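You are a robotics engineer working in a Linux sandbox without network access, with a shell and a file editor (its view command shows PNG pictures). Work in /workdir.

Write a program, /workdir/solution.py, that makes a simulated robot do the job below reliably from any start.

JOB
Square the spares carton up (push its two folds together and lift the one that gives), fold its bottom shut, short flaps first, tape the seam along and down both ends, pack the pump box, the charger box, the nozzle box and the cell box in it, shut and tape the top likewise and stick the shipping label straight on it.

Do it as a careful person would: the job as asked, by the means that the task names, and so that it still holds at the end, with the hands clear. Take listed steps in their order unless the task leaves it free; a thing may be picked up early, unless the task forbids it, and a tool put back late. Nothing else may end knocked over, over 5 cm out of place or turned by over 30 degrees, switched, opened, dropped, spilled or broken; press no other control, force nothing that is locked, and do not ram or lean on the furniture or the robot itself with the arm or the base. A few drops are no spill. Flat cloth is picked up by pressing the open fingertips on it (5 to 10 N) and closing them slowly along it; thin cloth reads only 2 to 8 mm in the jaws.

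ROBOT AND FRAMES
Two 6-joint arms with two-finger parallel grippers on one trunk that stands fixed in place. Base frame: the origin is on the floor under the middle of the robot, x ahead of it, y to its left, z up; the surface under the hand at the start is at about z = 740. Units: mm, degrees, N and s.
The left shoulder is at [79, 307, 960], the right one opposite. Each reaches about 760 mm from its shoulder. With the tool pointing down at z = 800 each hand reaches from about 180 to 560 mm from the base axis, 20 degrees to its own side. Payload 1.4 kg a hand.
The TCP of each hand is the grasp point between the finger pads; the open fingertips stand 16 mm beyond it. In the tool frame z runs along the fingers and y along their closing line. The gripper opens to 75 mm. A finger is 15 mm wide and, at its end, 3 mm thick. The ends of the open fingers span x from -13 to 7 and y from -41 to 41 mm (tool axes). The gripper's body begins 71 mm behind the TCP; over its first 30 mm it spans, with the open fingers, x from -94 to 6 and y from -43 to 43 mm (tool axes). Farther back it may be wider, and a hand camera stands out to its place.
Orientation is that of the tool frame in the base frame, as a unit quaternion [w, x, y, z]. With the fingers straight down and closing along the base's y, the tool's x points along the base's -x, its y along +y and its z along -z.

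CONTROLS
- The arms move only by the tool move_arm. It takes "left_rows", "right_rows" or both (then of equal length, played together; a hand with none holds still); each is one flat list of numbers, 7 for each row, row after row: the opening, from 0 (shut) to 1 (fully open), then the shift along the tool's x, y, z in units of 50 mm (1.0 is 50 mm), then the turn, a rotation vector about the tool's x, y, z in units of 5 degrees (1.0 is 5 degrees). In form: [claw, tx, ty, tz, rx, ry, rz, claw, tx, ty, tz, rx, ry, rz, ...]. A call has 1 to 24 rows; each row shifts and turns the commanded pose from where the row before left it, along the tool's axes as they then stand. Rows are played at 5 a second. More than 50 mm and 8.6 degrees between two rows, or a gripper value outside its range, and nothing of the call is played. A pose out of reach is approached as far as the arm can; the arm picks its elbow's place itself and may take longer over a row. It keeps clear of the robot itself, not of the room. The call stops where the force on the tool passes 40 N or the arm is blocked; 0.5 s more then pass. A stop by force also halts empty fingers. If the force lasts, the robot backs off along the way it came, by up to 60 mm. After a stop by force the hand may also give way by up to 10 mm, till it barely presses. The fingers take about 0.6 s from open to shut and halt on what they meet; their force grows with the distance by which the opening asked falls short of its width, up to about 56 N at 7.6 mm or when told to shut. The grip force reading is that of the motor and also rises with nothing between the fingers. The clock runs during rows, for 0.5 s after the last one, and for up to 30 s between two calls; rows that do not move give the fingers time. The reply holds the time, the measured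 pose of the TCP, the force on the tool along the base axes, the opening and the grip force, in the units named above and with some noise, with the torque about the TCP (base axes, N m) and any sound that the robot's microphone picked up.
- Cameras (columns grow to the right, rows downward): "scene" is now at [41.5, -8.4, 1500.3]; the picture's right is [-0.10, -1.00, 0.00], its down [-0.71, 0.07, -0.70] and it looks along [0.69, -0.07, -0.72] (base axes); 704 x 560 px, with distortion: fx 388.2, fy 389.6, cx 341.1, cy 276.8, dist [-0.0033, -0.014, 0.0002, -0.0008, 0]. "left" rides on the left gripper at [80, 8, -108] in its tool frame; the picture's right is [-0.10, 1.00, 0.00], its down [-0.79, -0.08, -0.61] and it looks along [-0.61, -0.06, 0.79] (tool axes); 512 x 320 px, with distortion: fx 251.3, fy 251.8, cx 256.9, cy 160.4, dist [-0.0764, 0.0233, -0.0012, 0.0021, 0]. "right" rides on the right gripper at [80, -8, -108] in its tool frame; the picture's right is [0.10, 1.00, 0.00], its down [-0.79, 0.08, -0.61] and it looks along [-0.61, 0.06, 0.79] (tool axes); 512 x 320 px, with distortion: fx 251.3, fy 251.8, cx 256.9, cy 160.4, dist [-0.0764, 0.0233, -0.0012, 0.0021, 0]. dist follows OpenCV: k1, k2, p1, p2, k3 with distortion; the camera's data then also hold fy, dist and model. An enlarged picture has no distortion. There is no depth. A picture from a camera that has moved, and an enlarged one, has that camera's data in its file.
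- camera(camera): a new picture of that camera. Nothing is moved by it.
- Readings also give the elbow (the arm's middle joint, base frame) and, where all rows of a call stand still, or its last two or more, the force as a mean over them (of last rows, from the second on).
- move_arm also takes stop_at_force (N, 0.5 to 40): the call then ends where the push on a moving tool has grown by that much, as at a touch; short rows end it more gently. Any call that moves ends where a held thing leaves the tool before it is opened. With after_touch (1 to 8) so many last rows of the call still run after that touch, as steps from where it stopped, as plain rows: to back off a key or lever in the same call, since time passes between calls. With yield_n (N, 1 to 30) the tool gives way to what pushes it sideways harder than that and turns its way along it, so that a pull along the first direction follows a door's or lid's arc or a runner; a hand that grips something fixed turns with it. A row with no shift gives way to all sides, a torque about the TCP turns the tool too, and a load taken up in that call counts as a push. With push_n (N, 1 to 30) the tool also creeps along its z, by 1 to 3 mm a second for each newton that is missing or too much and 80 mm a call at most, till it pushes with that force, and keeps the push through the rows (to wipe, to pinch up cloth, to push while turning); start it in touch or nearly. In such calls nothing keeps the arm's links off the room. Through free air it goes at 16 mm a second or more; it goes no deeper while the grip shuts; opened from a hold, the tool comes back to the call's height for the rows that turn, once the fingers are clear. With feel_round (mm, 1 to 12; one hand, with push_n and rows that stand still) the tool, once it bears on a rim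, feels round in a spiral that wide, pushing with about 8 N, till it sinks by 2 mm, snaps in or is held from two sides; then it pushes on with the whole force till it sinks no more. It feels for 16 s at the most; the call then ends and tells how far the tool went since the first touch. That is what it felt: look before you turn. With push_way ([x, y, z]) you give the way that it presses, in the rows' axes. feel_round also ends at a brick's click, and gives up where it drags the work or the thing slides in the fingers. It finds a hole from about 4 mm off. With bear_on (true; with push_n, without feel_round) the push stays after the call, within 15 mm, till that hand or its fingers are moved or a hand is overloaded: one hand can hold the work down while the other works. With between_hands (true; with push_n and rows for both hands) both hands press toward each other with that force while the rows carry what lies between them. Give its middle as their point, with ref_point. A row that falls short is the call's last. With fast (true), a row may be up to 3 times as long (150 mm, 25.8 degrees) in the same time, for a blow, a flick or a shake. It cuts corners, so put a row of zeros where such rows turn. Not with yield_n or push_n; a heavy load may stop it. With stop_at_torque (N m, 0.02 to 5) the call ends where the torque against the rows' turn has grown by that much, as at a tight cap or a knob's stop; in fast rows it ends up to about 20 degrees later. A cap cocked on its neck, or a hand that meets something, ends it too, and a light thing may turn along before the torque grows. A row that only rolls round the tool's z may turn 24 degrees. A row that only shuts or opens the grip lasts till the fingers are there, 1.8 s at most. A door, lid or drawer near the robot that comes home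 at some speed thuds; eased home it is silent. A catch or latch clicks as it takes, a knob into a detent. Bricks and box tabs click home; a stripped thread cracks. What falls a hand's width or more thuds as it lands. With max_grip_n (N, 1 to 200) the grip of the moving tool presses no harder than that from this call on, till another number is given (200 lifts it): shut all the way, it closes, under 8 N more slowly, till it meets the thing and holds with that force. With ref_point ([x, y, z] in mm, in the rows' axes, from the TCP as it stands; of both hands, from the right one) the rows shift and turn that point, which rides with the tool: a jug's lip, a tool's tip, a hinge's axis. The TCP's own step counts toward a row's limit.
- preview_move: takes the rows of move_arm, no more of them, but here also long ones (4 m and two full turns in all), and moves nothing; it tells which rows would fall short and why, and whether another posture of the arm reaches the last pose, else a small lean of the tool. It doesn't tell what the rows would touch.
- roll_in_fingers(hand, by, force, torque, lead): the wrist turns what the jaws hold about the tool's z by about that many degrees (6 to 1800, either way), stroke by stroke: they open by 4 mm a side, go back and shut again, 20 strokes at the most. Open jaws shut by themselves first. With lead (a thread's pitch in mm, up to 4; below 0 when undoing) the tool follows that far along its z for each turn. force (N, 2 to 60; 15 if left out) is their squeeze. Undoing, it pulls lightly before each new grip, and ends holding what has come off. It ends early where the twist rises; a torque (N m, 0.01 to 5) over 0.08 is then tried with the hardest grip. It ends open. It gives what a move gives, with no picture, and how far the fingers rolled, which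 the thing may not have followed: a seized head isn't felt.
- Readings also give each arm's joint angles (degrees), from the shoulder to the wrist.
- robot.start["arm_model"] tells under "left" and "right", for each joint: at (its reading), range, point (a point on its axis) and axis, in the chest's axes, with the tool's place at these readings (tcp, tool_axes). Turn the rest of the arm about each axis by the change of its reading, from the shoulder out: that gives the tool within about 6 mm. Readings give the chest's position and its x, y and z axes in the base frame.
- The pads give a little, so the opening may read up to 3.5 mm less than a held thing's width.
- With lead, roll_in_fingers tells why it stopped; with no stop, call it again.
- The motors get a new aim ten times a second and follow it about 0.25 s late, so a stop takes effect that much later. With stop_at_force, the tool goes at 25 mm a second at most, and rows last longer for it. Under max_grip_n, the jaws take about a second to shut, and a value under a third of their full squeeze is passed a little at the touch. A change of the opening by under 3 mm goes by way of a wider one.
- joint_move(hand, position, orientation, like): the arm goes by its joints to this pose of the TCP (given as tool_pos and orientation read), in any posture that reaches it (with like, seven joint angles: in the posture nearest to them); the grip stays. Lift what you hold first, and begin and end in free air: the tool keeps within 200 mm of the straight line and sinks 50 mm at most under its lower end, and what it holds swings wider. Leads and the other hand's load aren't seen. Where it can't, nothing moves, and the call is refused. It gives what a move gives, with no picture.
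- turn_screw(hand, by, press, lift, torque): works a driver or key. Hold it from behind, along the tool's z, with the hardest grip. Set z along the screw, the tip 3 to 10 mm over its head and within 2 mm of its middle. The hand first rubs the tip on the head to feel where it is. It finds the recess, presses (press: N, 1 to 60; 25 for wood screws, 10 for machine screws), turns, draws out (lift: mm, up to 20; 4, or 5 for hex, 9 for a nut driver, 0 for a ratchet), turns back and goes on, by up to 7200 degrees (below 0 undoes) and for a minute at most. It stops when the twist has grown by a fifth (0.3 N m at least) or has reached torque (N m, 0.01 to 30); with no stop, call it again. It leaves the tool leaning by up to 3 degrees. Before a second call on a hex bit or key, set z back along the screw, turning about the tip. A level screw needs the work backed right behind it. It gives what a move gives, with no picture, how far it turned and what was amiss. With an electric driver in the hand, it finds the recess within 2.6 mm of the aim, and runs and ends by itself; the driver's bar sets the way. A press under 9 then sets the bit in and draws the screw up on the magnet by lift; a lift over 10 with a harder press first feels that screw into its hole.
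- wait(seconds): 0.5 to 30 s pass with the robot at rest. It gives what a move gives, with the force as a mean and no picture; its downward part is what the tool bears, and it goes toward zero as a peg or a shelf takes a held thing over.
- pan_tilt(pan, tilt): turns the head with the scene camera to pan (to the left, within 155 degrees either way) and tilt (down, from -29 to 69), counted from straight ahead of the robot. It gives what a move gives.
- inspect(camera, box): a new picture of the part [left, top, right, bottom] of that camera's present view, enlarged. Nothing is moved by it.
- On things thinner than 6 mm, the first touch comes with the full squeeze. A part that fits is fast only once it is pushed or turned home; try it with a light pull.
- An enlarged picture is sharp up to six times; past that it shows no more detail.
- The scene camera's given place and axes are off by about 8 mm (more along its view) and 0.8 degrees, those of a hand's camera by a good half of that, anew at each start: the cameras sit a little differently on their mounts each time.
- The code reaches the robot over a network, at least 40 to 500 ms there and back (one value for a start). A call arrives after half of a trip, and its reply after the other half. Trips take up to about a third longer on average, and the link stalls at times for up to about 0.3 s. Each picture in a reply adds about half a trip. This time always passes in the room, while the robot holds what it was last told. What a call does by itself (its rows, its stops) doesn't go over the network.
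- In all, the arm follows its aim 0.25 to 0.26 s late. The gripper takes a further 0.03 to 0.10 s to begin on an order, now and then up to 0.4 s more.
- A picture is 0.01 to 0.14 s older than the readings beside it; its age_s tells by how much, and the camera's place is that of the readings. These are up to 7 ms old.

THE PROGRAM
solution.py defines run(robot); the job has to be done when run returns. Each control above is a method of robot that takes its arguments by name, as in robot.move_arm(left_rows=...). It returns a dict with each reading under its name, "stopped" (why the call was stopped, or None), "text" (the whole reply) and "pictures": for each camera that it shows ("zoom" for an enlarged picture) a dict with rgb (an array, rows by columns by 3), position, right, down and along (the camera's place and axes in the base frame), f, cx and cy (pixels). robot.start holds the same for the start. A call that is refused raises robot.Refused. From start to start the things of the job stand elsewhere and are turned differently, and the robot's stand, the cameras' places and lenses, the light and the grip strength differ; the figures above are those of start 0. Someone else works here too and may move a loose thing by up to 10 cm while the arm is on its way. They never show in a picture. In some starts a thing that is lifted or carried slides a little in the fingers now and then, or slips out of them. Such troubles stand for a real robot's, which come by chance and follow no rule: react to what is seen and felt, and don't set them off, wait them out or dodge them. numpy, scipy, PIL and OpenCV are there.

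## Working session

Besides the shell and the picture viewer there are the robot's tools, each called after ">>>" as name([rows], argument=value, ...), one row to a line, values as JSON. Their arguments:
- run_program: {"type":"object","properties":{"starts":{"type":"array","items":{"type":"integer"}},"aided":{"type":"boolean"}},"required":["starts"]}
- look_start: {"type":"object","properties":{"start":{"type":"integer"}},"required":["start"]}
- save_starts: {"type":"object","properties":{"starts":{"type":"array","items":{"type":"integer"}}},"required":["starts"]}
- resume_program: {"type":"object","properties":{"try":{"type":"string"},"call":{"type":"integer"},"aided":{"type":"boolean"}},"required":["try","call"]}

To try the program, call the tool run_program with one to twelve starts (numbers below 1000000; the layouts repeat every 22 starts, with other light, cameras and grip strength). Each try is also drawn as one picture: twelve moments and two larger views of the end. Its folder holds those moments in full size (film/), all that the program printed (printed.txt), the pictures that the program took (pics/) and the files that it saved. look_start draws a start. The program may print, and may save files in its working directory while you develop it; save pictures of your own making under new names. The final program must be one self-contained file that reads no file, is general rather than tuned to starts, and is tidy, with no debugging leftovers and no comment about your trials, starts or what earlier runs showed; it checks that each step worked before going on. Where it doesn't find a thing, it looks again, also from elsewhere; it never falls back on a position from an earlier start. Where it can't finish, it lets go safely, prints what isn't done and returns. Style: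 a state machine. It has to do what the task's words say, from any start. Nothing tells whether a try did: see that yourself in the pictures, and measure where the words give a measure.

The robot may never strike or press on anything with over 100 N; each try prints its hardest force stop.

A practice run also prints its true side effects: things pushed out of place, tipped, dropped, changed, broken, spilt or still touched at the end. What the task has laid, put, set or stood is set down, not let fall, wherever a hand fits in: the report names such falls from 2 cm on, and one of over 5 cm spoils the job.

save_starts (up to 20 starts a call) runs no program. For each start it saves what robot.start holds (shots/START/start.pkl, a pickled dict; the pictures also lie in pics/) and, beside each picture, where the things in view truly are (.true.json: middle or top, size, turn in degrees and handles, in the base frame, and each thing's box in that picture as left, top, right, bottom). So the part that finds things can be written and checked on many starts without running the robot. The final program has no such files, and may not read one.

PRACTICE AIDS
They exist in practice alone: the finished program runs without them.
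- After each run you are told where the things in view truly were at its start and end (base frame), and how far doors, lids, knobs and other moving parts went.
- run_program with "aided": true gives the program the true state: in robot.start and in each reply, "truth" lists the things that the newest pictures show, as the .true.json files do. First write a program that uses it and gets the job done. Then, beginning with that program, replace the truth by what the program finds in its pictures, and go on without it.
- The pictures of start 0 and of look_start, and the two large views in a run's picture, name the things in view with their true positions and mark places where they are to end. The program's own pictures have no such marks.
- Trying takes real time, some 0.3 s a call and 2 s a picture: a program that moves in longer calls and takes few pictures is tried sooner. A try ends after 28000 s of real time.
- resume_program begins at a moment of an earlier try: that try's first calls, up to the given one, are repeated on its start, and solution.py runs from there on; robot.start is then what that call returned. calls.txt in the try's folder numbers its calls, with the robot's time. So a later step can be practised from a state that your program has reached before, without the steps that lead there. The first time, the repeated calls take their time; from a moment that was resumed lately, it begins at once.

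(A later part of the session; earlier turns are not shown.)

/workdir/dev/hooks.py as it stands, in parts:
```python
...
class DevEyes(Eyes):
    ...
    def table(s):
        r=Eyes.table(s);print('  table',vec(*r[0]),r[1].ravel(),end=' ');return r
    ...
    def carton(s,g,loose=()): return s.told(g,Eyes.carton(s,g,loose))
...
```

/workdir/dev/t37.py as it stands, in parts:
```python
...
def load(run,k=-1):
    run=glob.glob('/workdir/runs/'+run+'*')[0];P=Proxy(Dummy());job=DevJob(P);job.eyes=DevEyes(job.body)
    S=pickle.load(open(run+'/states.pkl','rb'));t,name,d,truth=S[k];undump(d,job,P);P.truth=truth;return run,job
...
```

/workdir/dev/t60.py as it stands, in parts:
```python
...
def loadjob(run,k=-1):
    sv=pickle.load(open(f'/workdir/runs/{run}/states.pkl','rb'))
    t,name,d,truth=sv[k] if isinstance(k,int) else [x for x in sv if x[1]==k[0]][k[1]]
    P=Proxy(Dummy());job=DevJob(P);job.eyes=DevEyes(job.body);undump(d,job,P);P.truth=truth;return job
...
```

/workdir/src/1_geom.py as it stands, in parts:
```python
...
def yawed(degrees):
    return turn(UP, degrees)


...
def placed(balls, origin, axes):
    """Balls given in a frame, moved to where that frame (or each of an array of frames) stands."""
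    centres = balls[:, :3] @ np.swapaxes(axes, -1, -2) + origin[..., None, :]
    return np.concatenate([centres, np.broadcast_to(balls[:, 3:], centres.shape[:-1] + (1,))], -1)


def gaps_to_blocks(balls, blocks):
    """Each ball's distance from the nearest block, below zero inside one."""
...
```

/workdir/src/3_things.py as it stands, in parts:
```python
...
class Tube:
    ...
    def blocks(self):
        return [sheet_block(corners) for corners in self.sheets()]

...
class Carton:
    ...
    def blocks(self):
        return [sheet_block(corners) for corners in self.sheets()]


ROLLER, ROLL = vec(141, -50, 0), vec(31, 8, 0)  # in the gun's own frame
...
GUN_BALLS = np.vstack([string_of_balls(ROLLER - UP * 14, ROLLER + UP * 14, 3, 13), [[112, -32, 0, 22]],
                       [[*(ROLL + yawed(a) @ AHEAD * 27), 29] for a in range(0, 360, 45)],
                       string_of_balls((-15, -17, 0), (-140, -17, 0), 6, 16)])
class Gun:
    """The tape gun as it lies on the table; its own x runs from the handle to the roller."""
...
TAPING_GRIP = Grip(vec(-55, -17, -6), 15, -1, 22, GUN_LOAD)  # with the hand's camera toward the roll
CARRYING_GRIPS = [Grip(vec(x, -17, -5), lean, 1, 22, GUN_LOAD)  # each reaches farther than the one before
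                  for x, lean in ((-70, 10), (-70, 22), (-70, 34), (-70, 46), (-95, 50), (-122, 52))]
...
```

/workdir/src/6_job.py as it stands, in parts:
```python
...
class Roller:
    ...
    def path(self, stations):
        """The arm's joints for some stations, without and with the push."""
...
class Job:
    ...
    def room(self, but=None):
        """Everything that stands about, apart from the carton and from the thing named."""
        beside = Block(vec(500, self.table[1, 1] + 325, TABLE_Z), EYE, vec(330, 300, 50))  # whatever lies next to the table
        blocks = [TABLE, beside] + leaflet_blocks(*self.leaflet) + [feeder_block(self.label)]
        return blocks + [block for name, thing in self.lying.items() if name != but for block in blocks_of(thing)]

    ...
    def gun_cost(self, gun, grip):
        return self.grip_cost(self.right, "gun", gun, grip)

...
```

```bash
cd /workdir; cat src/2_arm.py; cat dev/build.py; sed -n 1,60p dev/t60.py
```

```text
# ---------------------------------------------------------------------------------------------- the arms

JOINT_LOW = vec(-148, -88, 26, -88, 2, -118)
JOINT_HIGH = vec(173, 118, 175, 88, 178, 118)
JOINT_STIFFNESS = vec(80, 80, 80, 10, 10, 10)  # N m per radian
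WRIST_GIVE = 10.5  # how far a push may twist a joint of the wrist
BLOCKED_AT = 14.3  # where a joint truly stays so far from its aim, the arm counts as blocked
JOINT_TRAVEL = vec(1.0, 0.9, 0.7, 0.5, 0.4, 0.25)  # how much a degree of each joint counts in a route
ARM_DOUBT = vec(5, 5, 4, 0.5, 0.5, 0.8, 0.8, 0.8, 1.8, 1.8, 1.5)  # the usual size of Arm.correct's errors
UPPER_ARM, FOREARM, WRIST, HAND = vec(0, 0, 264), vec(245, 0, 60), vec(74, 0, 0), vec(166.3, 0, -44)
LEVEL = np.array([[0, 0, 1], [0, 1, 0], [-1, 0, 0.0]])  # tool axes with the fingers pointing ahead
FINGERTIP = vec(0, 0, 13.5)
TIP_HALF = vec(6, 3, 0)  # half the size of the shut fingertips
FULL_OPENING = 75.0
FINGER_EDGES = unit([(0, 0.3, -1), (0, -0.3, -1), (-0.97, 0.3, -1), (-0.97, -0.3, -1)])  # from the tip; they are slippery
TRUNK = [Block(vec(-100, 0, 600), EYE, vec(260, 440, 293)), Block(vec(-35, 0, 1200), EYE, vec(30, 35, 310)),
         Block(vec(10, 0, 1490), EYE, vec(55, 70, 50))]

Load = namedtuple("Load", "balls weight middle width", defaults=(0.0,))  # what a hand holds, in the tool frame
NO_LOAD = Load(np.zeros((0, 4)), 0.0, np.zeros(3))

# One moment of a contact: the fingertip (or the finger named by finger, -1 or 1 along the tool's y) lies
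# on point and pushes with force; into is the direction into the surface.
# how tells whether any part of the finger will do, only its tip, or only its tip so square on that it grips.
ANYHOW, BY_TIP, GRIPPING = range(3)
Touch = namedtuple("Touch", "point into force blocks opening finger how", defaults=(0.0, 0, BY_TIP))
Plan = namedtuple("Plan", "free pressing touches cost")  # joint angles without and with the push


def hand_balls(side, opening):
    """The gripper in the tool frame, without the last 14 mm of its fingers."""
    parts = [string_of_balls((-44, 0, -110), (-44, 0, -166), 2, 35),
             string_of_balls((15, 0, -118), (55, 8 * side, -118), 3, 8), [[82, 8 * side, -116, 18]]]
    for x in (-4, -44, -84):
        parts += [string_of_balls((x, -38, z), (x, 38, z), 2, 10) for z in (-68, -91)]
    outline = np.vstack([np.linspace((6, 2), (6, -58), 7), np.linspace((-19, 2), (-90, -58), 9),
                         np.linspace((-12, -12), (-40, -54), 4)])
    x, z = outline.T
    for y in (-1, 1):
        parts.append(np.column_stack([x, y * (opening / 2 + 3 + (16 - z) * 0.31), z, 0 * z]))
        if opening > 10:
            parts.append(np.column_stack([x, y * opening / 2 + 0 * z, z, 0 * z])[:16:2])
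    return np.vstack(parts)


class Arm:
    """One arm: its geometry, what it was last told and what it holds."""

    def __init__(self, name):
        self.name = name
        self.side = 1 if name == "left" else -1
        self.correct(np.zeros(len(ARM_DOUBT)))
        self.told = self.read = None
        self.unsure = True  # whether what it is told is known only roughly
        self.opening = FULL_OPENING
        self.width = FULL_OPENING
        self.load = NO_LOAD

    def correct(self, errors):
        """Takes over how the arm differs from its drawing: its base's shift and tilt, its joints' zeros."""
        self.base = vec(60, 300 * self.side, 960) + errors[:3]
        self.tilt = rotation_of(vec(*errors[3:5], 0))
        self.offsets = errors[5:]

    def chain(self, q):
        """The tool's place and axes, the joints' places and the joints' axes."""
        q = q + self.offsets
        way = -self.side
        axes = self.tilt @ yawed(way * q[..., 0])
        hinge = axes[..., 1]
        shoulder = self.base + axes @ vec(20, 0, 0)
        axes = axes @ turn(LEFT, q[..., 1])
        elbow = shoulder + axes @ UPPER_ARM
        axes = axes @ turn(LEFT, q[..., 2] - 90)
        wrist = elbow + axes @ FOREARM
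        axes = axes @ turn(LEFT, q[..., 3])
        knuckle, swing = wrist + axes @ WRIST, -way * axes[..., 2]
        axes = axes @ yawed(-way * (q[..., 4] - 90)) @ turn(AHEAD, way * q[..., 5])
        points = [self.base + 0 * elbow, shoulder, elbow, wrist, knuckle, knuckle]
        lines = [way * UP + 0 * elbow, hinge, hinge, hinge, swing, way * axes[..., 0]]
        return knuckle + axes @ HAND, axes @ LEVEL, np.stack(points, -2), np.stack(lines, -2)

    def pose(self, q=None):
        return self.chain(self.read if q is None else q)[:2]

    def tip(self, q=None):
        place, axes = self.pose(q)
        return place + axes @ FINGERTIP

    def joints(self, place, axes):
        """Joint angles for poses; for a pose out of reach the elbow comes out straight, past its limit."""
        way = -self.side
        knuckle = (place - axes @ (LEVEL.T @ HAND) - self.base) @ self.tilt
        swing = np.degrees(np.arctan2(knuckle[..., 1], knuckle[..., 0]))
        rest = yawed(-swing) @ self.tilt.T @ axes @ LEVEL.T
        bend = np.degrees(np.arcsin(np.clip(rest[..., 1, 0], -1, 1)))
        pitch = np.degrees(np.arctan2(-rest[..., 2, 0], rest[..., 0, 0]))
        roll = np.degrees(np.arctan2(-rest[..., 1, 2], rest[..., 1, 1]))
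        c, s = cos_sin(pitch)
        out = np.hypot(knuckle[..., 0], knuckle[..., 1]) - 20 - WRIST[0] * c
        high = knuckle[..., 2] + WRIST[0] * s
        span, upper, fore = np.hypot(out, high), UPPER_ARM[2], np.linalg.norm(FOREARM)

        def corner(a, b, opposite):
            return np.degrees(np.arccos(np.clip((a * a + b * b - opposite * opposite) / (2 * a * b), -1, 1)))

        lift = np.degrees(np.arctan2(out, high)) - corner(upper, span, fore)
        elbow = 180 - corner(upper, fore, span) + math.degrees(math.atan2(FOREARM[2], FOREARM[0]))
        q = np.stack([way * swing, lift, elbow, wrap(pitch - lift - elbow + 90), 90 - way * bend, way * roll], -1)
        return q - self.offsets

    @staticmethod
    def play_left(q):
        """Degrees to the nearest joint limit."""
        return np.minimum(q - JOINT_LOW, JOINT_HIGH - q).min(-1)

    def give(self, q, point, force):
        """How far the soft joints give way when the hand exerts force at point."""
        _, _, points, lines = self.chain(q)
        torque = (np.cross(np.asarray(point)[..., None, :] - points, force) * lines).sum(-1) / 1000
        return np.degrees(torque / JOINT_STIFFNESS)

    def wrist_room(self, give, most=WRIST_GIVE):
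        """How far the wrist's joints may give way in the direction of give."""
        return np.clip(BLOCKED_AT - vec(1, 2, 2) + np.sign(give[..., 3:]) * self.offsets[3:], 4, most + vec(0, 1, 1))

    def bearable(self, give, most=WRIST_GIVE):
        """As much of give as the wrist bears."""
        return give / max(1, (np.abs(give[3:]) / self.wrist_room(give, most)).max())

    def bearing(self, q):
        """What has to be told for the arm to stand at q with its load."""
        place, axes = self.pose(q)
        return q + self.give(q, place + axes @ self.load.middle, UP * self.load.weight)

    def push(self, point):
        """The force exerted at point, reckoned from how far the joints have given way."""
        weight = 1 / vec(0.4, 0.4, 0.4, 0.06, 0.06, 0.06) * np.radians(JOINT_STIFFNESS)
        each = np.column_stack([self.give(self.read, point, force) * weight for force in EYE])
        return np.linalg.lstsq(each, (self.told - self.bearing(self.read)) * weight, rcond=None)[0]

    def balls(self, q=None, opening=None, loaded=True):
        """The arm and its load as balls, and for each the share of the usual clearance that it needs."""
        place, axes, points, lines = self.chain(self.read if q is None else q)
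        hand = hand_balls(self.side, self.width if opening is None else opening)
        elbow, wrist, knuckle = (points[..., k, :] for k in (2, 3, 4))
        outward, upward = lines[..., 3, :] * self.side, lines[..., 4, :] * self.side  # the wrist's motors stand out so
        balls = np.concatenate([placed(np.vstack([hand, self.load.balls]) if loaded else hand, place, axes),
                                string_of_balls(knuckle + upward * 46, knuckle + upward * 72, 2, 31),
                                string_of_balls(knuckle, wrist + outward * 32, 2, 35),
                                string_of_balls(wrist, elbow + np.cross(wrist - elbow, lines[..., 3, :]) / 6, 6, 42)], -2)
        need = np.ones(balls.shape[-2])
        need[:len(hand)] = np.minimum(1, 0.1 + (16 - hand[:, 2]) / 100)
        return balls, need

    def clearance(self, q, blocks, others=None, opening=None):
        """Distance from the blocks and, less a wider berth, from the other arm's balls."""
        balls, need = self.balls(q, opening)
        gap = (gaps_to_blocks(balls, list(blocks) + TRUNK) / need).min(-1)
        if others is not None:
            gap = np.minimum(gap, (gaps_to_balls(balls, others) / need).min(-1) - 15)
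        return gap

    def berth(self, q, blocks, others):
        """Like clearance, but the plain distance of any part, the fingertips too."""
        tips = string_of_balls(FINGERTIP - LEFT * self.width / 2, FINGERTIP + LEFT * self.width / 2, 2, 5)
        balls = np.concatenate([self.balls(q)[0], placed(tips, *self.pose(q))], -2)
        return np.minimum(gaps_to_blocks(balls, list(blocks) + TRUNK), gaps_to_balls(balls, others) - 15).min(-1)

    def any_axes(self, near):
        """A spread of the tool orientations that this arm can take near a point."""
        bend, pitch, roll = np.array(list(itertools.product(range(-77, 78, 11), range(-10, 111, 10),
                                                            range(-110, 111, 20)))).T
        return yawed(heading(near - self.base)) @ turn(LEFT, pitch) @ yawed(bend) @ turn(AHEAD, roll) @ LEVEL

    def cost(self, free, pressing, blocks, others=None, opening=None, wanted=True):
        """How tight each of some postures is: well under 1 is roomy, 5 is touching or at a joint's limit."""
        play = np.minimum(self.play_left(free), self.play_left(pressing))
        cost = np.full(play.shape, 1e6)
        able = (play > 0) & wanted
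        if able.any():
            gap = self.clearance(free[able], blocks, others, opening)
            twist = (pressing - free)[able]
            strain = np.clip(np.abs(twist[..., 3:]) - self.wrist_room(twist) + 1, 0, 10) @ vec(0.4, 0.2, 0.2)
            cost[able] = (np.exp(np.minimum((11 - gap) / 7, 12)) + np.exp((5 - play[able]) / 4)
                          + (twist ** 2).sum(-1) / 2000 + strain)
        return cost

    def touching(self, touch, axes):
        """Joint angles, without and with the push, for a touch made with the tool turned to axes."""
        tip = touch.point - touch.into * (np.abs(touch.into @ axes) @ TIP_HALF)[..., None]
        free = self.joints(tip - axes @ (FINGERTIP + vec(0, touch.finger * touch.opening / 2, 0)), axes)
        return free, free + self.give(free, tip, touch.force)

    def plan(self, touches, choices=None, others=None, swivel=24):
        """The roomiest run of tool orientations for a run of touches.

        choices holds the orientations allowed (one array, or one for each touch, matched by index), others
        the other arm's balls at each touch; the choice changes by swivel degrees a touch at the most.
        """
        if choices is None:
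            choices = self.any_axes(touches[len(touches) // 2].point)
        if np.ndim(choices) == 3:
            choices = [choices] * len(touches)
        flat = choices[0].reshape(-1, 9)
        total, came_from, postures = None, [], []
        for k, touch in enumerate(touches):
            postures.append(self.touching(touch, choices[k]))
            cost = np.zeros(len(choices[k]))
            if touch.how != ANYHOW:
                rake = np.degrees(np.arcsin((-touch.into @ choices[k] @ FINGER_EDGES.T).min(-1)))
                cost += np.exp((10 - rake) / 6)
            if touch.how == GRIPPING:
                slant = np.degrees(np.arccos(choices[k][..., 2] @ touch.into * 0.9999))
                cost += np.exp(np.minimum(slant - 33, 50) / 5)
            cost += self.cost(*postures[-1], touch.blocks, None if others is None else others[k], touch.opening,
                              cost < 8)
            if total is not None:
                best = np.argsort(total)[:300]
                apart = np.degrees(np.arccos(np.clip((flat @ flat[best].T - 1) / 2, -1, 1)))
                ways = total[best] + np.where(apart <= swivel + 0.5, 0.15 * (apart / 20) ** 2, 1e6)
                came_from.append(best[ways.argmin(1)])
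                cost = cost + ways.min(1)
            total = cost
        picks = [int(total.argmin())]
        for back in reversed(came_from):
            picks.insert(0, back[picks[0]])
        return Plan(*(np.array([postures[k][part][i] for k, i in enumerate(picks)]) for part in (0, 1)),
                    touches, float(total.min()) / len(touches))

    def shifted(self, q, shift):
        place, axes = self.pose(q)
        return self.joints(place + shift, axes)

    def nudged(self, q, shift):
        """Like shifted for a short way, but with the wrist kept still."""
        place, _, points, lines = self.chain(q)
        rates = np.cross(lines[:3], place - points[:3]).T
        return q + np.append(np.degrees(np.linalg.solve(rates, shift)), np.zeros(3))

    def route(self, goal, blocks, others):
        """Joint angles that lead from where the arm is to goal, clear of everything; None if there are none."""
        ends = np.array([np.clip(self.read, JOINT_LOW, JOINT_HIGH), goal])
        end_places, end_gaps = self.pose(ends)[0], self.berth(ends, blocks, others)

        def clear(q):
            near = cdist(self.pose(q)[0], end_places) * 0.15 + end_gaps - 1.5
            return self.berth(q, blocks, others) >= np.minimum(22, near.min(1))

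        def leg_clear(a, b):
            return clear(np.linspace(a, b, 2 + int(np.abs((b - a) * JOINT_TRAVEL).max() / 1.5))).all()

        if leg_clear(*ends):
            return ends[1:]
        chance = np.random.default_rng(0)
        for spread in (22, 45):
            between = ends[0] + (ends[1] - ends[0]) * chance.uniform(-0.1, 1.1, (500, 1)).clip(0, 1)
            between = between + chance.normal(0, spread, (500, 6)) * chance.uniform(0.3, 1, (500, 1))
            between = between[self.play_left(between) > 3]
            nodes = np.vstack([ends, between[clear(between)][:160]])
            lengths = cdist(nodes * JOINT_TRAVEL, nodes * JOINT_TRAVEL) + 6
            known = set()
            for _ in range(400):
                before = dijkstra(lengths, indices=0, return_predecessors=True)[1]
                if before[1] < 0:
                    break
                way = [1]
                while way[0]:
                    way.insert(0, before[way[0]])
                for a, b in zip(way, way[1:]):
                    if (a, b) not in known and not leg_clear(nodes[a], nodes[b]):
                        lengths[a, b] = lengths[b, a] = 0
                        break
                    known.add((a, b))
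                else:
                    return nodes[way[1:]]
        return None


#!/usr/bin/env python3
"""build.py [final] [KEY=value ...]; at=RUN:state[:k] prints the call to resume from"""
import sys,glob,pickle,py_compile,os
src=''.join(open(f).read() for f in sorted(glob.glob('/workdir/src/[0-9]*.py')))
if 'final' in sys.argv:
    import re
    src=re.sub(r'\n    def (trace|note)\(self.*\n        pass\n','',src)
    src=re.sub(r'(?m)^ +self\.(trace|note)\(.*\n','',src)
    open('/workdir/solution.py','w').write(src.rstrip()+'\n')
else:
    o=dict(LOOKS='True',CALFROM='None',RESUME='None',STATE='None',UNTIL='None',VERBOSE='()',MAXREP='9',RECOVER='2');extra=''
    for a in sys.argv[1:]:
        k,v=a.split('=',1)
        if k=='at':
            run,st,*n=v.split(':');run=os.path.basename(sorted(glob.glob('/workdir/runs/'+run+'*'),key=len)[0])
            t=[x[0] for x in pickle.load(open(f'/workdir/runs/{run}/states.pkl','rb')) if x[1]==st][int(n[0]) if n else 0]
            c=[l.split() for l in open(f'/workdir/runs/{run}/calls.txt')];c=[x for x in c if x and x[0].isdigit() and float(x[1])<=t+0.051]
            print('resume',run,'call',c[-1][0],c[-1][1],t);o['RESUME']=repr(run)
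        elif k=='x': extra+=open('/workdir/dev/'+v).read()
        elif k in('STATE','UNTIL','CALFROM'): o[k]=repr(v)
        elif k=='VERBOSE': o[k]='True' if v=='1' else repr(tuple(v.split(',')))
        else: o[k]=v
    open('/workdir/solution.py','w').write(src+''.join(f'{k}={v}\n' for k,v in o.items())+open('/workdir/dev/hooks.py').read()+extra)
py_compile.compile('/workdir/solution.py',doraise=True)
exec(open('/workdir/dev/t37.py').read().split("\nif __name__")[0])
from PIL import Image
import json
def loadjob(run,k=-1):
    sv=pickle.load(open(f'/workdir/runs/{run}/states.pkl','rb'))
    t,name,d,truth=sv[k] if isinstance(k,int) else [x for x in sv if x[1]==k[0]][k[1]]
    P=Proxy(Dummy());job=DevJob(P);job.eyes=DevEyes(job.body);undump(d,job,P);P.truth=truth;return job
def pic(f,job):
    p=json.load(open(f[:-4]+'.json'));p['rgb']=np.array(Image.open(f).convert('RGB'));return View(p,job.eyes.mount,job.eyes.tone),p['rgb'].copy()
if __name__=='__main__':
    job=loadjob('080_start103',('pack',1));v,im=pic('/workdir/runs/082_start103/pics/653_zoom.png',job)
    im=cv2.resize(im,None,fx=2,fy=2);im=(255*(im/255.)**.6).astype(np.uint8)
    R=job.right;q=vec(21.6,39,98.7,36.7,89.4,-69.4);place,axes,pts,lines=R.chain(q)
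    P=lambda p:tuple((v.pixels(p)*2).astype(int).tolist())
    ax=lines[4]*np.sign(lines[4][0]);print(pts[4],ax,lines[3])
    for d in range(-40,101,20):
        ring=pts[4]+ax*d+28*np.array([turn(ax,a)@lines[3] for a in range(0,360,15)])
        cv2.polylines(im,[(v.pixels(ring)*2).astype(np.int32)],True,(255,255,0) if d else (255,0,0),1);cv2.putText(im,str(d),P(pts[4]+ax*d),0,.5,(0,255,0))
    for s in job.carton.sheets(): cv2.polylines(im,[(v.pixels(s)*2).astype(np.int32)],True,(0,255,255),1)
    cv2.circle(im,P(pts[3]),6,(255,0,0),-1)
    cv2.imwrite('/tmp/m.png',im[:800,100:1100,::-1])
```

```bash
cd /workdir; export OMP_NUM_THREADS=1 OPENBLAS_NUM_THREADS=1; python dev/build.py; ls runs/*/states.pkl | tail -60 | tr '\n' ' '; cat dev/hooks.py; sed -n 1,30p dev/t37.py; cat src/1_geom.py | grep -n "def \|^[A-Z_]* *[=,]"
```

```text
runs/092_start14/states.pkl runs/092_start17/states.pkl runs/092_start21/states.pkl runs/092_start4/states.pkl runs/092_start5/states.pkl runs/092_start7/states.pkl runs/092_start8/states.pkl runs/092_start9/states.pkl runs/093_start8/states.pkl runs/094_start8/states.pkl runs/095_start1/states.pkl runs/095_start16/states.pkl runs/095_start18/states.pkl runs/095_start19/states.pkl runs/095_start20/states.pkl runs/095_start4/states.pkl runs/095_start5/states.pkl runs/095_start8/states.pkl runs/095_start9/states.pkl runs/096_start9/states.pkl runs/097_start19/states.pkl runs/098_start19/states.pkl runs/099_start19/states.pkl runs/100_start19/states.pkl runs/101_start222/states.pkl runs/101_start224/states.pkl runs/101_start225/states.pkl runs/101_start228/states.pkl runs/101_start229/states.pkl runs/101_start236/states.pkl runs/101_start239/states.pkl runs/101_start240/states.pkl runs/102_start239/states.pkl runs/104_start330/states.pkl runs/104_start331/states.pkl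 runs/104_start332/states.pkl runs/104_start333/states.pkl runs/104_start334/states.pkl runs/104_start336/states.pkl runs/104_start337/states.pkl runs/104_start338/states.pkl runs/104_start339/states.pkl runs/104_start340/states.pkl runs/104_start341/states.pkl runs/104_start349/states.pkl runs/105_start356/states.pkl runs/105_start357/states.pkl runs/105_start360/states.pkl runs/105_start364/states.pkl runs/105_start365/states.pkl runs/105_start366/states.pkl runs/105_start367/states.pkl runs/105_start368/states.pkl runs/105_start369/states.pkl runs/105_start370/states.pkl runs/105_start371/states.pkl runs/105_start373/states.pkl runs/106_start371/states.pkl runs/107_start371/states.pkl runs/108_start371/states.pkl # ================= DEV HOOKS
import pickle, time, builtins, sys, traceback
LOG=[]
def print(*a,**k):
    if not LOG: LOG.append(open('log.txt','w'))
    builtins.print(*a,**k,file=LOG[0],flush=True)
    t=' '.join(map(str,a))
    if len(a)==1 and not k and t[:1] not in ' +-T' and '(' not in t[:4] or t.startswith(('The ','Not done')): builtins.print(int(NOW[0]),t[:70])
NOW=[0]
np.set_printoptions(precision=1,suppress=True,linewidth=190)
class Proxy:
    def __init__(s,r): s.r=r;s.start=r.start;s.Refused=r.Refused;s.truth={};s.t=r.start.get('t',0);s.n=0;s.last=r.start;s.eat(r.start)
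    def eat(s,x):
        s.t=NOW[0]=x.get('t',s.t);s.last=x
        if 'truth' in x:
            T=x['truth'];T=T['things'] if isinstance(T,dict) else T
            s.fresh=set()
            for t in T: s.truth[t['name']]=dict(t,at=s.t)
        if x.get('stopped'): print('  !! stop',s.t,x['stopped'][:75],x.get('left_contact_force'),x.get('right_contact_force'))
        for l in x.get('text','').split('\n'):
            if 'out of reach' in l: print('  !!',l[:200])
        return x
    def __getattr__(s,k):
        f=getattr(s.r,k)
        def g(**kw): s.n+=1;return s.eat(f(**kw))
        return g
def dump(o,seen):
    if isinstance(o,tuple) and o and isinstance(o[0],type): return '@skip'
    if isinstance(o,(Proxy,)): return ('@proxy',)
    if isinstance(o,View): return None
    if o is NO_LOAD: return ('@noload',)
    if o is TAPING_GRIP: return ('@tg',)
    if isinstance(o,Grip) and o in CARRYING_GRIPS: return ('@cg',CARRYING_GRIPS.index(o))
    if isinstance(o,Arm) and id(o) in seen: return ('@arm',o.name)
    if isinstance(o,Body) and id(o) in seen: return ('@body',)
    if isinstance(o,tuple) and hasattr(o,'_fields'): return ('@nt',type(o).__name__,[dump(v,seen) for v in o])
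    if isinstance(o,Counter): return o
    if isinstance(o,dict): return ('@dict',[(dump(k,seen),dump(v,seen)) for k,v in o.items()])
    if isinstance(o,(list,tuple)): return ('@'+type(o).__name__,[dump(v,seen) for v in o])
    if type(o).__module__==Job.__module__ and hasattr(o,'__dict__'):
        seen.add(id(o));return ('@obj',type(o).__name__,{k:dump(v,seen) for k,v in o.__dict__.items()})
    return o
def undump(o,job,proxy):
    if not(isinstance(o,tuple) and o and isinstance(o[0],str) and o[0][0]=='@'): return o
    u=lambda v:undump(v,job,proxy);k=o[0]
    if k=='@proxy': return proxy
    if k=='@noload': return NO_LOAD
    if k=='@tg': return TAPING_GRIP
    if k=='@cg': return CARRYING_GRIPS[o[1]]
    if k=='@arm': return getattr(job.body,o[1])
    if k=='@body': return job.body
    if k=='@nt': return globals()[o[1]](*map(u,o[2]))
    if k=='@dict': return {u(a):u(b) for a,b in o[1]}
    if k=='@list': return [u(v) for v in o[1]]
    if k=='@tuple': return tuple(u(v) for v in o[1])
    C=globals()[o[1]]
    x={'Job':job,'DevJob':job,'Body':job.body,'Eyes':job.eyes,'DevEyes':job.eyes}.get(o[1]) or (getattr(job.body,o[2]['name']) if o[1]=='Arm' else C.__new__(C))
    for a,b in o[2].items():
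        if not(isinstance(b,str) and b=='@skip'): setattr(x,a,u(b))
    return x
def tval(P,n):
    t=P.truth.get(n);return t
def true_carton(P,guess):
    t={k[14:]:v for k,v in P.truth.items() if k.startswith('spares carton') and 'centre' in v};c=lambda n:vec(*t[n]['centre'])
    if isinstance(guess,Tube):
        w=max((k for k in t if k.endswith('wall')),key=lambda k:t[k]['at']);ang=t[w]['now'] if 'back' not in w else 180-t[w]['now']
        if guess.shut:
            f=t[''];yaw=guess.yaw+wrap(f['yaw']+90-guess.yaw,90);return Tube(*c('')[:2],yaw,90,True)
        if '' in t: return Tube(*c('')[:2],t['']['yaw']+90,ang)
        k=Tube(0,0,heading(c('left top flap')-c('left bottom flap')),ang)
        return Tube(*(c('back wall')-k.slope()*2*HALF_WIDTH)[:2],k.yaw,ang)
    up='top' if not guess.stilts else 'bottom';new=max(v['at'] for v in t.values())
    if t['']['at']<new-0.01: print('   (front wall is old)')
    yaw=guess.yaw+wrap(t['']['yaw']+90-guess.yaw,180);ex=yawed(yaw)[:,0];m=1 if (c('')-guess.centre)@ex<0 else -1
    C=c('')+ex*m*HALF_WIDTH;names={'left':'left','right':'right','front':'near' if m>0 else 'far','back':'far' if m>0 else 'near'}
    fl=dict(guess.flaps)
    for k,n in names.items():
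        if f'{k} {up} flap' in t: fl[n]=t[f'{k} {up} flap']['now']
    return Carton(*C[:2],yaw,guess.stilts,fl)
def cstr(c):
    if isinstance(c,Tube): return 'tube %s yaw %.1f ang %.1f'%(c.foot[:2],c.yaw,c.angle)
    return 'carton %s yaw %.1f '%(c.centre[:2],c.yaw)+' '.join('%s %.0f'%(k[0],v) for k,v in c.flaps.items())
def brief(P):
    t={k[14:]:v for k,v in P.truth.items() if k.startswith('spares carton') and 'centre' in v}
    if not t: return ''
    new=max(v['at'] for v in t.values());t={k:v for k,v in t.items() if v['at']==new}
    s=' '.join('%s=%g'%(''.join(w[0] for w in k.split()),v['now']) for k,v in sorted(t.items()) if 'now' in v and abs(v['now'])>2.5 and k not in('back wall','right wall'))
    f=t.get('');return (('%s y%g t%g '%(f['centre'],f['yaw'],f['tilt'])) if f else '')+s+(' (old)' if new<P.t-0.01 else '')
def cs(c): return np.r_[c.foot[:2],c.yaw,c.angle] if isinstance(c,Tube) else np.r_[c.centre[:2],c.yaw,list(c.flaps.values())]
class DevEyes(Eyes):
    def tr(s,n):
        P=s.body.robot;t=P.truth.get(n);return t if t and t['at']>=P.t-0.01 else None
    def err(s,n,c,yaw,dy=0,per=180):
        t=s.tr(n);return '%s(%.0f %.0f %.0f%s)'%(n[:3],*(c[:2]-vec(*t['centre'][:2])),wrap(yaw-t['yaw']-dy,per),' TILT%g'%t['tilt'] if t.get('tilt') else '') if t else '%s[%.0f %.0f %.0f]'%(n[:3],*c[:2],yaw)
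    def view(s,*a,**k):
        v=Eyes.view(s,*a,**k);s.dev_view=v;return v
    def table(s):
        r=Eyes.table(s);print('  table',vec(*r[0]),r[1].ravel(),end=' ');return r
    def label(s,g): l=Eyes.label(s,g);print(s.err('shipping label',l.centre,heading(l.axes[:,0]),90,360),end=' ');return l
    def stuck_label(s,c):
        l=Eyes.stuck_label(s,c);print('  label',(l.centre-c.top)@c.axes,'%.1f'%wrap(heading(l.axes[:,0])-c.yaw-90,180),s.err('shipping label',l.centre,heading(l.axes[:,0]),90));return l
    def gun(s,g): r=Eyes.gun(s,g);print(s.err('red tape gun',r.centre,r.yaw,0,360),end=' ');return r
    def box(s,n,g,but=()): r=Eyes.box(s,n,g,but);print(s.err(n+' box',r.centre,heading(r.axes[:,0])),end='\n' if n=='cell' else ' ');return r
    def packed_box(s,n,g,c):
        r=Eyes.packed_box(s,n,g,c);print('  packed',r and s.err(n+' box',r.centre,heading(r.axes[:,0])));return r
    def told(s,g,c):
        try: e='err %s'%(cs(c)-cs(true_carton(s.body.robot,g or c))).round().astype(int)
        except Exception: e=''
        print('  see',cstr(c),e,end='\n' if g else ' ')
        if LOOKS: pickle.dump((dump(g,set()),dump(c,set()),dict(s.body.robot.truth),s.mount,s.tone,s.body.robot.last['pictures']['zoom'],s.dev_view.clear.astype(np.uint8)),open('see_%06.1f.pkl'%s.body.robot.t,'wb'))
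        return c
    def carton(s,g,loose=()): return s.told(g,Eyes.carton(s,g,loose))
    def tube(s,g): return s.told(g,Eyes.tube(s,g))
    def sight(s,arm,on_table=False):
        p=arm.tip();ok=Eyes.sight(s,arm,on_table);d=np.linalg.norm(arm.tip()-p);print(('T' if on_table else '+') if ok else '-',end='%.1f'%d if d>.5 else '');return ok
    def taped(s,c):
        r=Eyes.taped(s,c);v=s.dev_view;print('  tape',100*np.array([v.share(v.blue,[p-c.across*52,p+c.across*52])-v.share(v.blue,[p]) for p in c.seam_patches()]));return r
    def missing(s,things):
        r=Eyes.missing(s,things)
        if r: print('  missing',r)
        return r
    def calibrate(s):
        m=Eyes.calibrate(s);print(' cal %d'%m,s.mount,*(['%s %s %s'%(a.base-Arm(a.name).base,rotation_vector(a.tilt)[:2],a.offsets) for a in s.body.arms] if s.sightings[-1][-1] else []));return m
class Halt(Exception): pass
class DevJob(Job):
    def come_clear(s):
        if isinstance(sys.exc_info()[1],(ValueError,IndexError)): print('  EXC',traceback.format_exc()[-900:])
        s.troubles=getattr(s,'troubles',0)+1
        if s.troubles>RECOVER: raise Halt()
        Job.come_clear(s)
    def note(s,what,plans):
        what=what or sys._getframe(2).f_code.co_name
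        print('  plan',what,' '.join('%s %.2f (%d,%d)-(%d,%d)'%(a.name[0],p.cost,*[v for R in(a.pose(p.free[0])[1],a.pose(p.free[-1])[1]) for v in(heading(R[:,2]),-math.degrees(math.asin(R[2,2]*.99999)))]) for a,p in plans.items()))
    def trace(s,*w):
        if w[0]=='gun':
            A=s.right;o,G=TAPING_GRIP.thing_pose(*A.pose());c,R=w[1].thing_pose(*A.pose());t=s.eyes.tr('red tape gun');ax=s.carton.axes
            print('  gun seen-model roller',(c+R@ROLLER-o-G@ROLLER)@ax,'rot',rotation_vector(R@G.T)@ax,'true-seen',t and (t['centre']-c)@ax)
            return
        if w[0]=='pop' and (VERBOSE is True or 'pop' in VERBOSE):
            print('   ',*['%.1f'%x if isinstance(x,float) else x for x in w],*['%s tip%s F%s lag %.0f/%.0f/%.0f'%(a.name[0],a.tip(),a.push(a.tip()),np.linalg.norm(a.pose(a.told)[0]-a.pose()[0]),np.linalg.norm(rotation_vector(a.pose(a.told)[1].T@a.pose()[1])),np.abs(a.told-a.read).max()) for a in s.body.arms],brief(s.body.robot));return
        if w[0] in('grip','set','load') and w[1]!='gun' and (VERBOSE is True or w[0] in VERBOSE):
            A=[a for a in s.body.arms if np.abs(a.told-PARKED).max()>8][-1];t=s.body.robot.truth.get(w[1]+' box');p,R=A.pose()
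            if t: print('   ',*w,'tcp',p,'box-in-tool',(vec(*t['centre'])-p)@R,'dyaw %.1f'%wrap(t['yaw']-heading(R[:,0]),180),'tilt',t.get('tilt'),'F',A.push(p),'' if t['at']==s.body.robot.t else 'old')
            return
        if VERBOSE is True or w[0] in VERBOSE: print('   ',*['%.1f'%x if isinstance(x,float) else x for x in w],*['%s%s'%(a.name[0],a.push(a.tip())) for a in s.body.arms if np.abs(a.told-PARKED).max()>8],brief(s.body.robot))
def roll_trace(s,st):
    A=s.arm;o,G=s.grip.thing_pose(*A.pose());ro=o+G@ROLLER;c=s.carton;r=lambda v:' '.join('%.0f'%x for x in v)
    print('    roll',r(st),'|',r((ro-c.top)@c.axes),'| F',A.push(ro)@c.axes,'sh',r(s.shift),'| ao',r(s.aim_off),s.body.robot.last.get('heard') or '',brief(s.body.robot)[:26])
    if VERBOSE is True or 'roll' in VERBOSE: print('        told',r(A.told),'read',r(A.read),'L',r(s.body.left.told),'read',r(s.body.left.read),s.body.robot.last.get('text','')[:0],s.body.robot.t)
Roller.trace=roll_trace
def patch(job):
    if CALFROM:
        d=pickle.load(open(CALFROM,'rb'));job.eyes.sightings=[(getattr(job.body,s[0]),*s[1:]) for s in d];job.eyes.calibrate()
    if job.eyes.table_top is None: job.eyes.table_top=job.table
    job.eyes.head=None;job.eyes.turn_head(HEAD)
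def run(robot):
    P=Proxy(robot);job=DevJob(P)
    job.eyes=DevEyes(job.body)
    state=job.start;saves=[]
    if RESUME:
        saves=[x for x in pickle.load(open(f'/workdir/runs/{RESUME}/states.pkl','rb')) if x[0]<=P.t+0.05]
        t,name,d,truth=saves.pop();undump(d,job,P);P.truth=truth|P.truth;state=getattr(job,STATE or name);job.body.take(robot.start);patch(job);print('resume',t,P.t,name)
    n=0;count={}
    try:
        while state and state.__name__!=UNTIL:
            saves.append((P.t,state.__name__,dump(job,set()),dict(P.truth)));pickle.dump(saves,open('states.pkl','wb'))
            count[state.__name__]=count.get(state.__name__,0)+1
            if count[state.__name__]>MAXREP+8*(state.__name__=='pack'): print('too many '+state.__name__);break
            print('==',state.__name__,int(P.t),end=' ' if VERBOSE==() else '\n')
            state=job.step(state)
    except Halt: print('HALT')
    except Exception: print('CRASH',1);builtins.print(traceback.format_exc()[-600:])
    saves.append((P.t,state.__name__ if state else 'end',dump(job,set()),dict(P.truth)));pickle.dump(saves,open('states.pkl','wb'))
exec(open('/workdir/dev/vis0.py').read())
exec(open('/workdir/dev/hooks.py').read())
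class Dummy:
    def __init__(s): s.start={n+'_joint angles':[0]*7 for n in('left','right')}|{n+'_grip_width':0 for n in('left','right')};s.Refused=Exception
def load(run,k=-1):
    run=glob.glob('/workdir/runs/'+run+'*')[0];P=Proxy(Dummy());job=DevJob(P);job.eyes=DevEyes(job.body)
    S=pickle.load(open(run+'/states.pkl','rb'));t,name,d,truth=S[k];undump(d,job,P);P.truth=truth;return run,job
def zooms(run): return [loadpic(f)|dict(file=f) for f in sorted(glob.glob(run+'/pics/*zoom.png'))]
if __name__=='__main__':
    run,job=load(sys.argv[1]);Z=[z for z in zooms(run)];out=[];E=job.eyes
    for arm,q,given,ray,on in E.sightings:
        p,R=Arm(arm.name).pose(q);tip=p+R@FINGERTIP
        z=min((z for z in Z if z['f']>1500),key=lambda z:np.linalg.norm(px(z,tip)-(352,280)))
        v=View(z,E.mount,E.tone);pix=ray*v.focal+v.centre;im=z['rgb'].copy();p,R=arm.pose(q)
        cv2.polylines(im,[cv2.convexHull((v.pixels(p+FINGER_CONE@R.T)*16).astype(np.int32))],True,(255,255,0),1,cv2.LINE_AA,4)
        cv2.circle(im,pix.astype(int).tolist(),2,(255,0,0),-1);u,w=pix.astype(int);out.append(cv2.getRectSubPix(im,(170,170),(int(u),int(w))))
        print(arm.name[0],on*1,q.round(),tip.round(),((v.pixels(p+R@FINGERTIP)-pix)/v.scale(p)),'%.1f'%v.scale(p))
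    out+=[out[0]*0]*(-len(out)%6);cv2.imwrite('/tmp/m.png',np.vstack([np.hstack(out[i:i+6]) for i in range(0,len(out),6)])[...,::-1])
22:EYE = np.eye(3)
23:AHEAD, LEFT, UP = EYE
24:TABLE_Z = 740.0
33:def vec(*parts):
37:def unit(v):
42:def cos_sin(degrees):
46:def wrap(degrees, period=360):
50:def heading(v):
54:def turn(axis, degrees):
62:def yawed(degrees):
66:def rotation_vector(axes):
70:def rotation_of(vector):
74:def tool_axes(pointing, closing):
81:def string_of_balls(start, end, count, radius):
88:def placed(balls, origin, axes):
94:def gaps_to_blocks(balls, blocks):
107:def thinned(balls):
114:def gaps_to_balls(balls, others):
```

```bash
cd /workdir; export OMP_NUM_THREADS=1 OPENBLAS_NUM_THREADS=1; cat > dev/t90.py <<'EOF'
exec(open('/workdir/dev/t60.py').read().split("\nif __name__=='__main__':\n    job")[0])
import builtins
pr=builtins.print
rng=np.random.default_rng(0)
for run in sorted(glob.glob('/workdir/runs/10[45]_start*')):
    run=os.path.basename(run)
    sv=pickle.load(open(f'/workdir/runs/{run}/states.pkl','rb'))
    ks=[i for i,x in enumerate(sv) if x[1]=='fetch_gun']
    for k in ([ks[0],ks[-1]] if ks else []):
        job=loadjob(run,k)
        g=job.lying.get('gun')
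        if g is None: continue
        bad=[]
        N=60
        for i in range(N):
            a=rng.uniform(0,360);d=rng.uniform(40,100)
            m=Gun(*(g.centre+yawed(a)[:,0]*d)[:2],g.yaw+rng.uniform(-25,25))
            b=placed(GUN_BALLS,m.centre,m.axes)
            if gaps_to_blocks(b,job.room('gun')[1:]+job.carton.blocks()).min()<0: continue
            if (m.centre+m.axes@ROLL)[1]<job.table[0,1]+20: continue
            c=min(job.gun_cost(m,gr) for gr in CARRYING_GRIPS+[TAPING_GRIP])
            bad.append(c>8)
        pr(run,int(run.split('start')[1])%22,k,g.centre[:2].round(),round(g.yaw),'table',job.table.ravel().round(),'unreach %d/%d'%(sum(bad),len(bad)))
EOF
time python dev/t90.py
```

```text
104_start330 0 24 [ 544. -650.] 13 table [ 292. -794.  638.  128.] unreach 15/53
104_start330 0 59 [ 430. -653.] 30 table [ 292. -794.  638.  128.] unreach 21/60
104_start331 1 22 [ 531. -531.] 13 table [ 245. -643.  587.  277.] unreach 2/53
104_start331 1 51 [ 520. -562.] 40 table [ 245. -643.  587.  277.] unreach 19/58
104_start332 2 27 [ 544. -602.] 12 table [ 293. -743.  641.  177.] unreach 7/52
104_start332 2 57 [ 470. -630.] 30 table [ 293. -743.  641.  177.] unreach 22/59
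104_start333 3 23 [ 528. -604.] 11 table [ 278. -745.  626.  177.] unreach 5/54
104_start333 3 55 [ 474. -632.] 30 table [ 278. -745.  626.  177.] unreach 27/60
104_start334 4 24 [ 417. -632.] 0 table [ 192. -692.  534.  228.] unreach 0/49
104_start334 4 25 [ 438. -568.] 30 table [ 192. -692.  534.  228.] unreach 4/54
104_start336 6 23 [ 538. -570.] 0 table [ 338. -645.  670.  275.] unreach 0/54
104_start336 6 53 [ 512. -523.] 40 table [ 338. -645.  670.  275.] unreach 14/58
104_start337 7 22 [ 594. -568.] 14 table [ 302. -694.  652.  226.] unreach 3/54
104_start337 7 51 [ 504. -573.] 40 table [ 302. -694.  652.  226.] unreach 23/57
104_start338 8 25 [ 552. -662.] 10 table [ 282. -794.  648.  126.] unreach 12/60
104_start338 8 81 [ 459. -641.] 30 table [ 282. -794.  648.  126.] unreach 22/58
104_start339 9 23 [ 675. -635.] 11 table [ 351. -745.  709.  175.] unreach 26/53
104_start339 9 55 [ 561. -563.] 30 table [ 351. -745.  709.  175.] unreach 12/49
104_start340 10 22 [ 496. -488.] 5 table [ 290. -647.  642.  277.] unreach 0/60
104_start340 10 54 [ 527. -524.] 40 table [ 290. -647.  642.  277.] unreach 17/52
104_start341 11 22 [ 536. -480.] 10 table [ 286. -593.  632.  329.] unreach 0/52
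104_start341 11 54 [ 507. -512.] 40 table [ 286. -593.  632.  329.] unreach 13/52
104_start349 19 24 [ 480. -607.] 11 table [ 229. -749.  577.  179.] unreach 3/58
104_start349 19 82 [ 485. -635.] 30 table [ 229. -749.  577.  179.] unreach 27/59
105_start356 4 24 [ 341. -637.] 0 table [ 191. -697.  533.  223.] unreach 0/43
105_start356 4 62 [ 437. -574.] 30 table [ 191. -697.  533.  223.] unreach 8/53
105_start357 5 22 [ 678. -552.] 14 table [ 338. -691.  680.  231.] unreach 23/60
105_start357 5 55 [ 568. -508.] 40 table [ 338. -691.  680.  231.] unreach 17/51
105_start360 8 24 [ 549. -657.] 9 table [ 281. -786.  645.  128.] unreach 13/59
105_start360 8 52 [ 455. -637.] 30 table [ 281. -786.  645.  128.] unreach 23/57
105_start364 12 22 [ 577. -469.] 14 table [ 294. -596.  638.  326.] unreach 1/54
105_start364 12 53 [ 547. -500.] 40 table [ 294. -596.  638.  326.] unreach 17/60
105_start365 13 22 [ 538. -549.] 12 table [ 285. -692.  633.  232.] unreach 1/54
105_start365 13 51 [ 484. -577.] 30 table [ 285. -692.  633.  232.] unreach 12/58
105_start366 14 28 [ 547. -545.] 12 table [ 294. -687.  642.  235.] unreach 1/52
105_start366 14 57 [ 497. -577.] 40 table [ 294. -687.  642.  235.] unreach 15/59
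105_start367 15 22 [ 538. -600.] 12 table [ 286. -742.  632.  180.] unreach 6/55
105_start367 15 51 [ 464. -628.] 30 table [ 286. -742.  632.  180.] unreach 22/58
105_start368 16 22 [ 548. -599.] 12 table [ 295. -742.  641.  180.] unreach 9/51
105_start368 16 54 [ 473. -627.] 30 table [ 295. -742.  641.  180.] unreach 30/59
105_start369 17 23 [ 502. -497.] 356 table [ 189. -645.  529.  281.] unreach 0/56
105_start369 17 53 [ 535. -537.] 40 table [ 189. -645.  529.  281.] unreach 18/59
105_start370 18 22 [ 489. -458.] 11 table [ 240. -598.  586.  326.] unreach 0/50
105_start370 18 53 [ 499. -490.] 40 table [ 240. -598.  586.  326.] unreach 6/49
105_start371 19 23 [ 475. -606.] 11 table [ 226. -750.  574.  178.] unreach 4/58
105_start371 19 51 [ 482. -635.] 30 table [ 226. -750.  574.  178.] unreach 19/59
105_start373 21 22 [ 592. -506.] 11 table [ 340. -644.  688.  276.] unreach 3/52
105_start373 21 54 [ 543. -537.] 40 table [ 340. -644.  688.  276.] unreach 17/57
real	0m30.201s
user	0m29.861s
sys	0m0.136s
```

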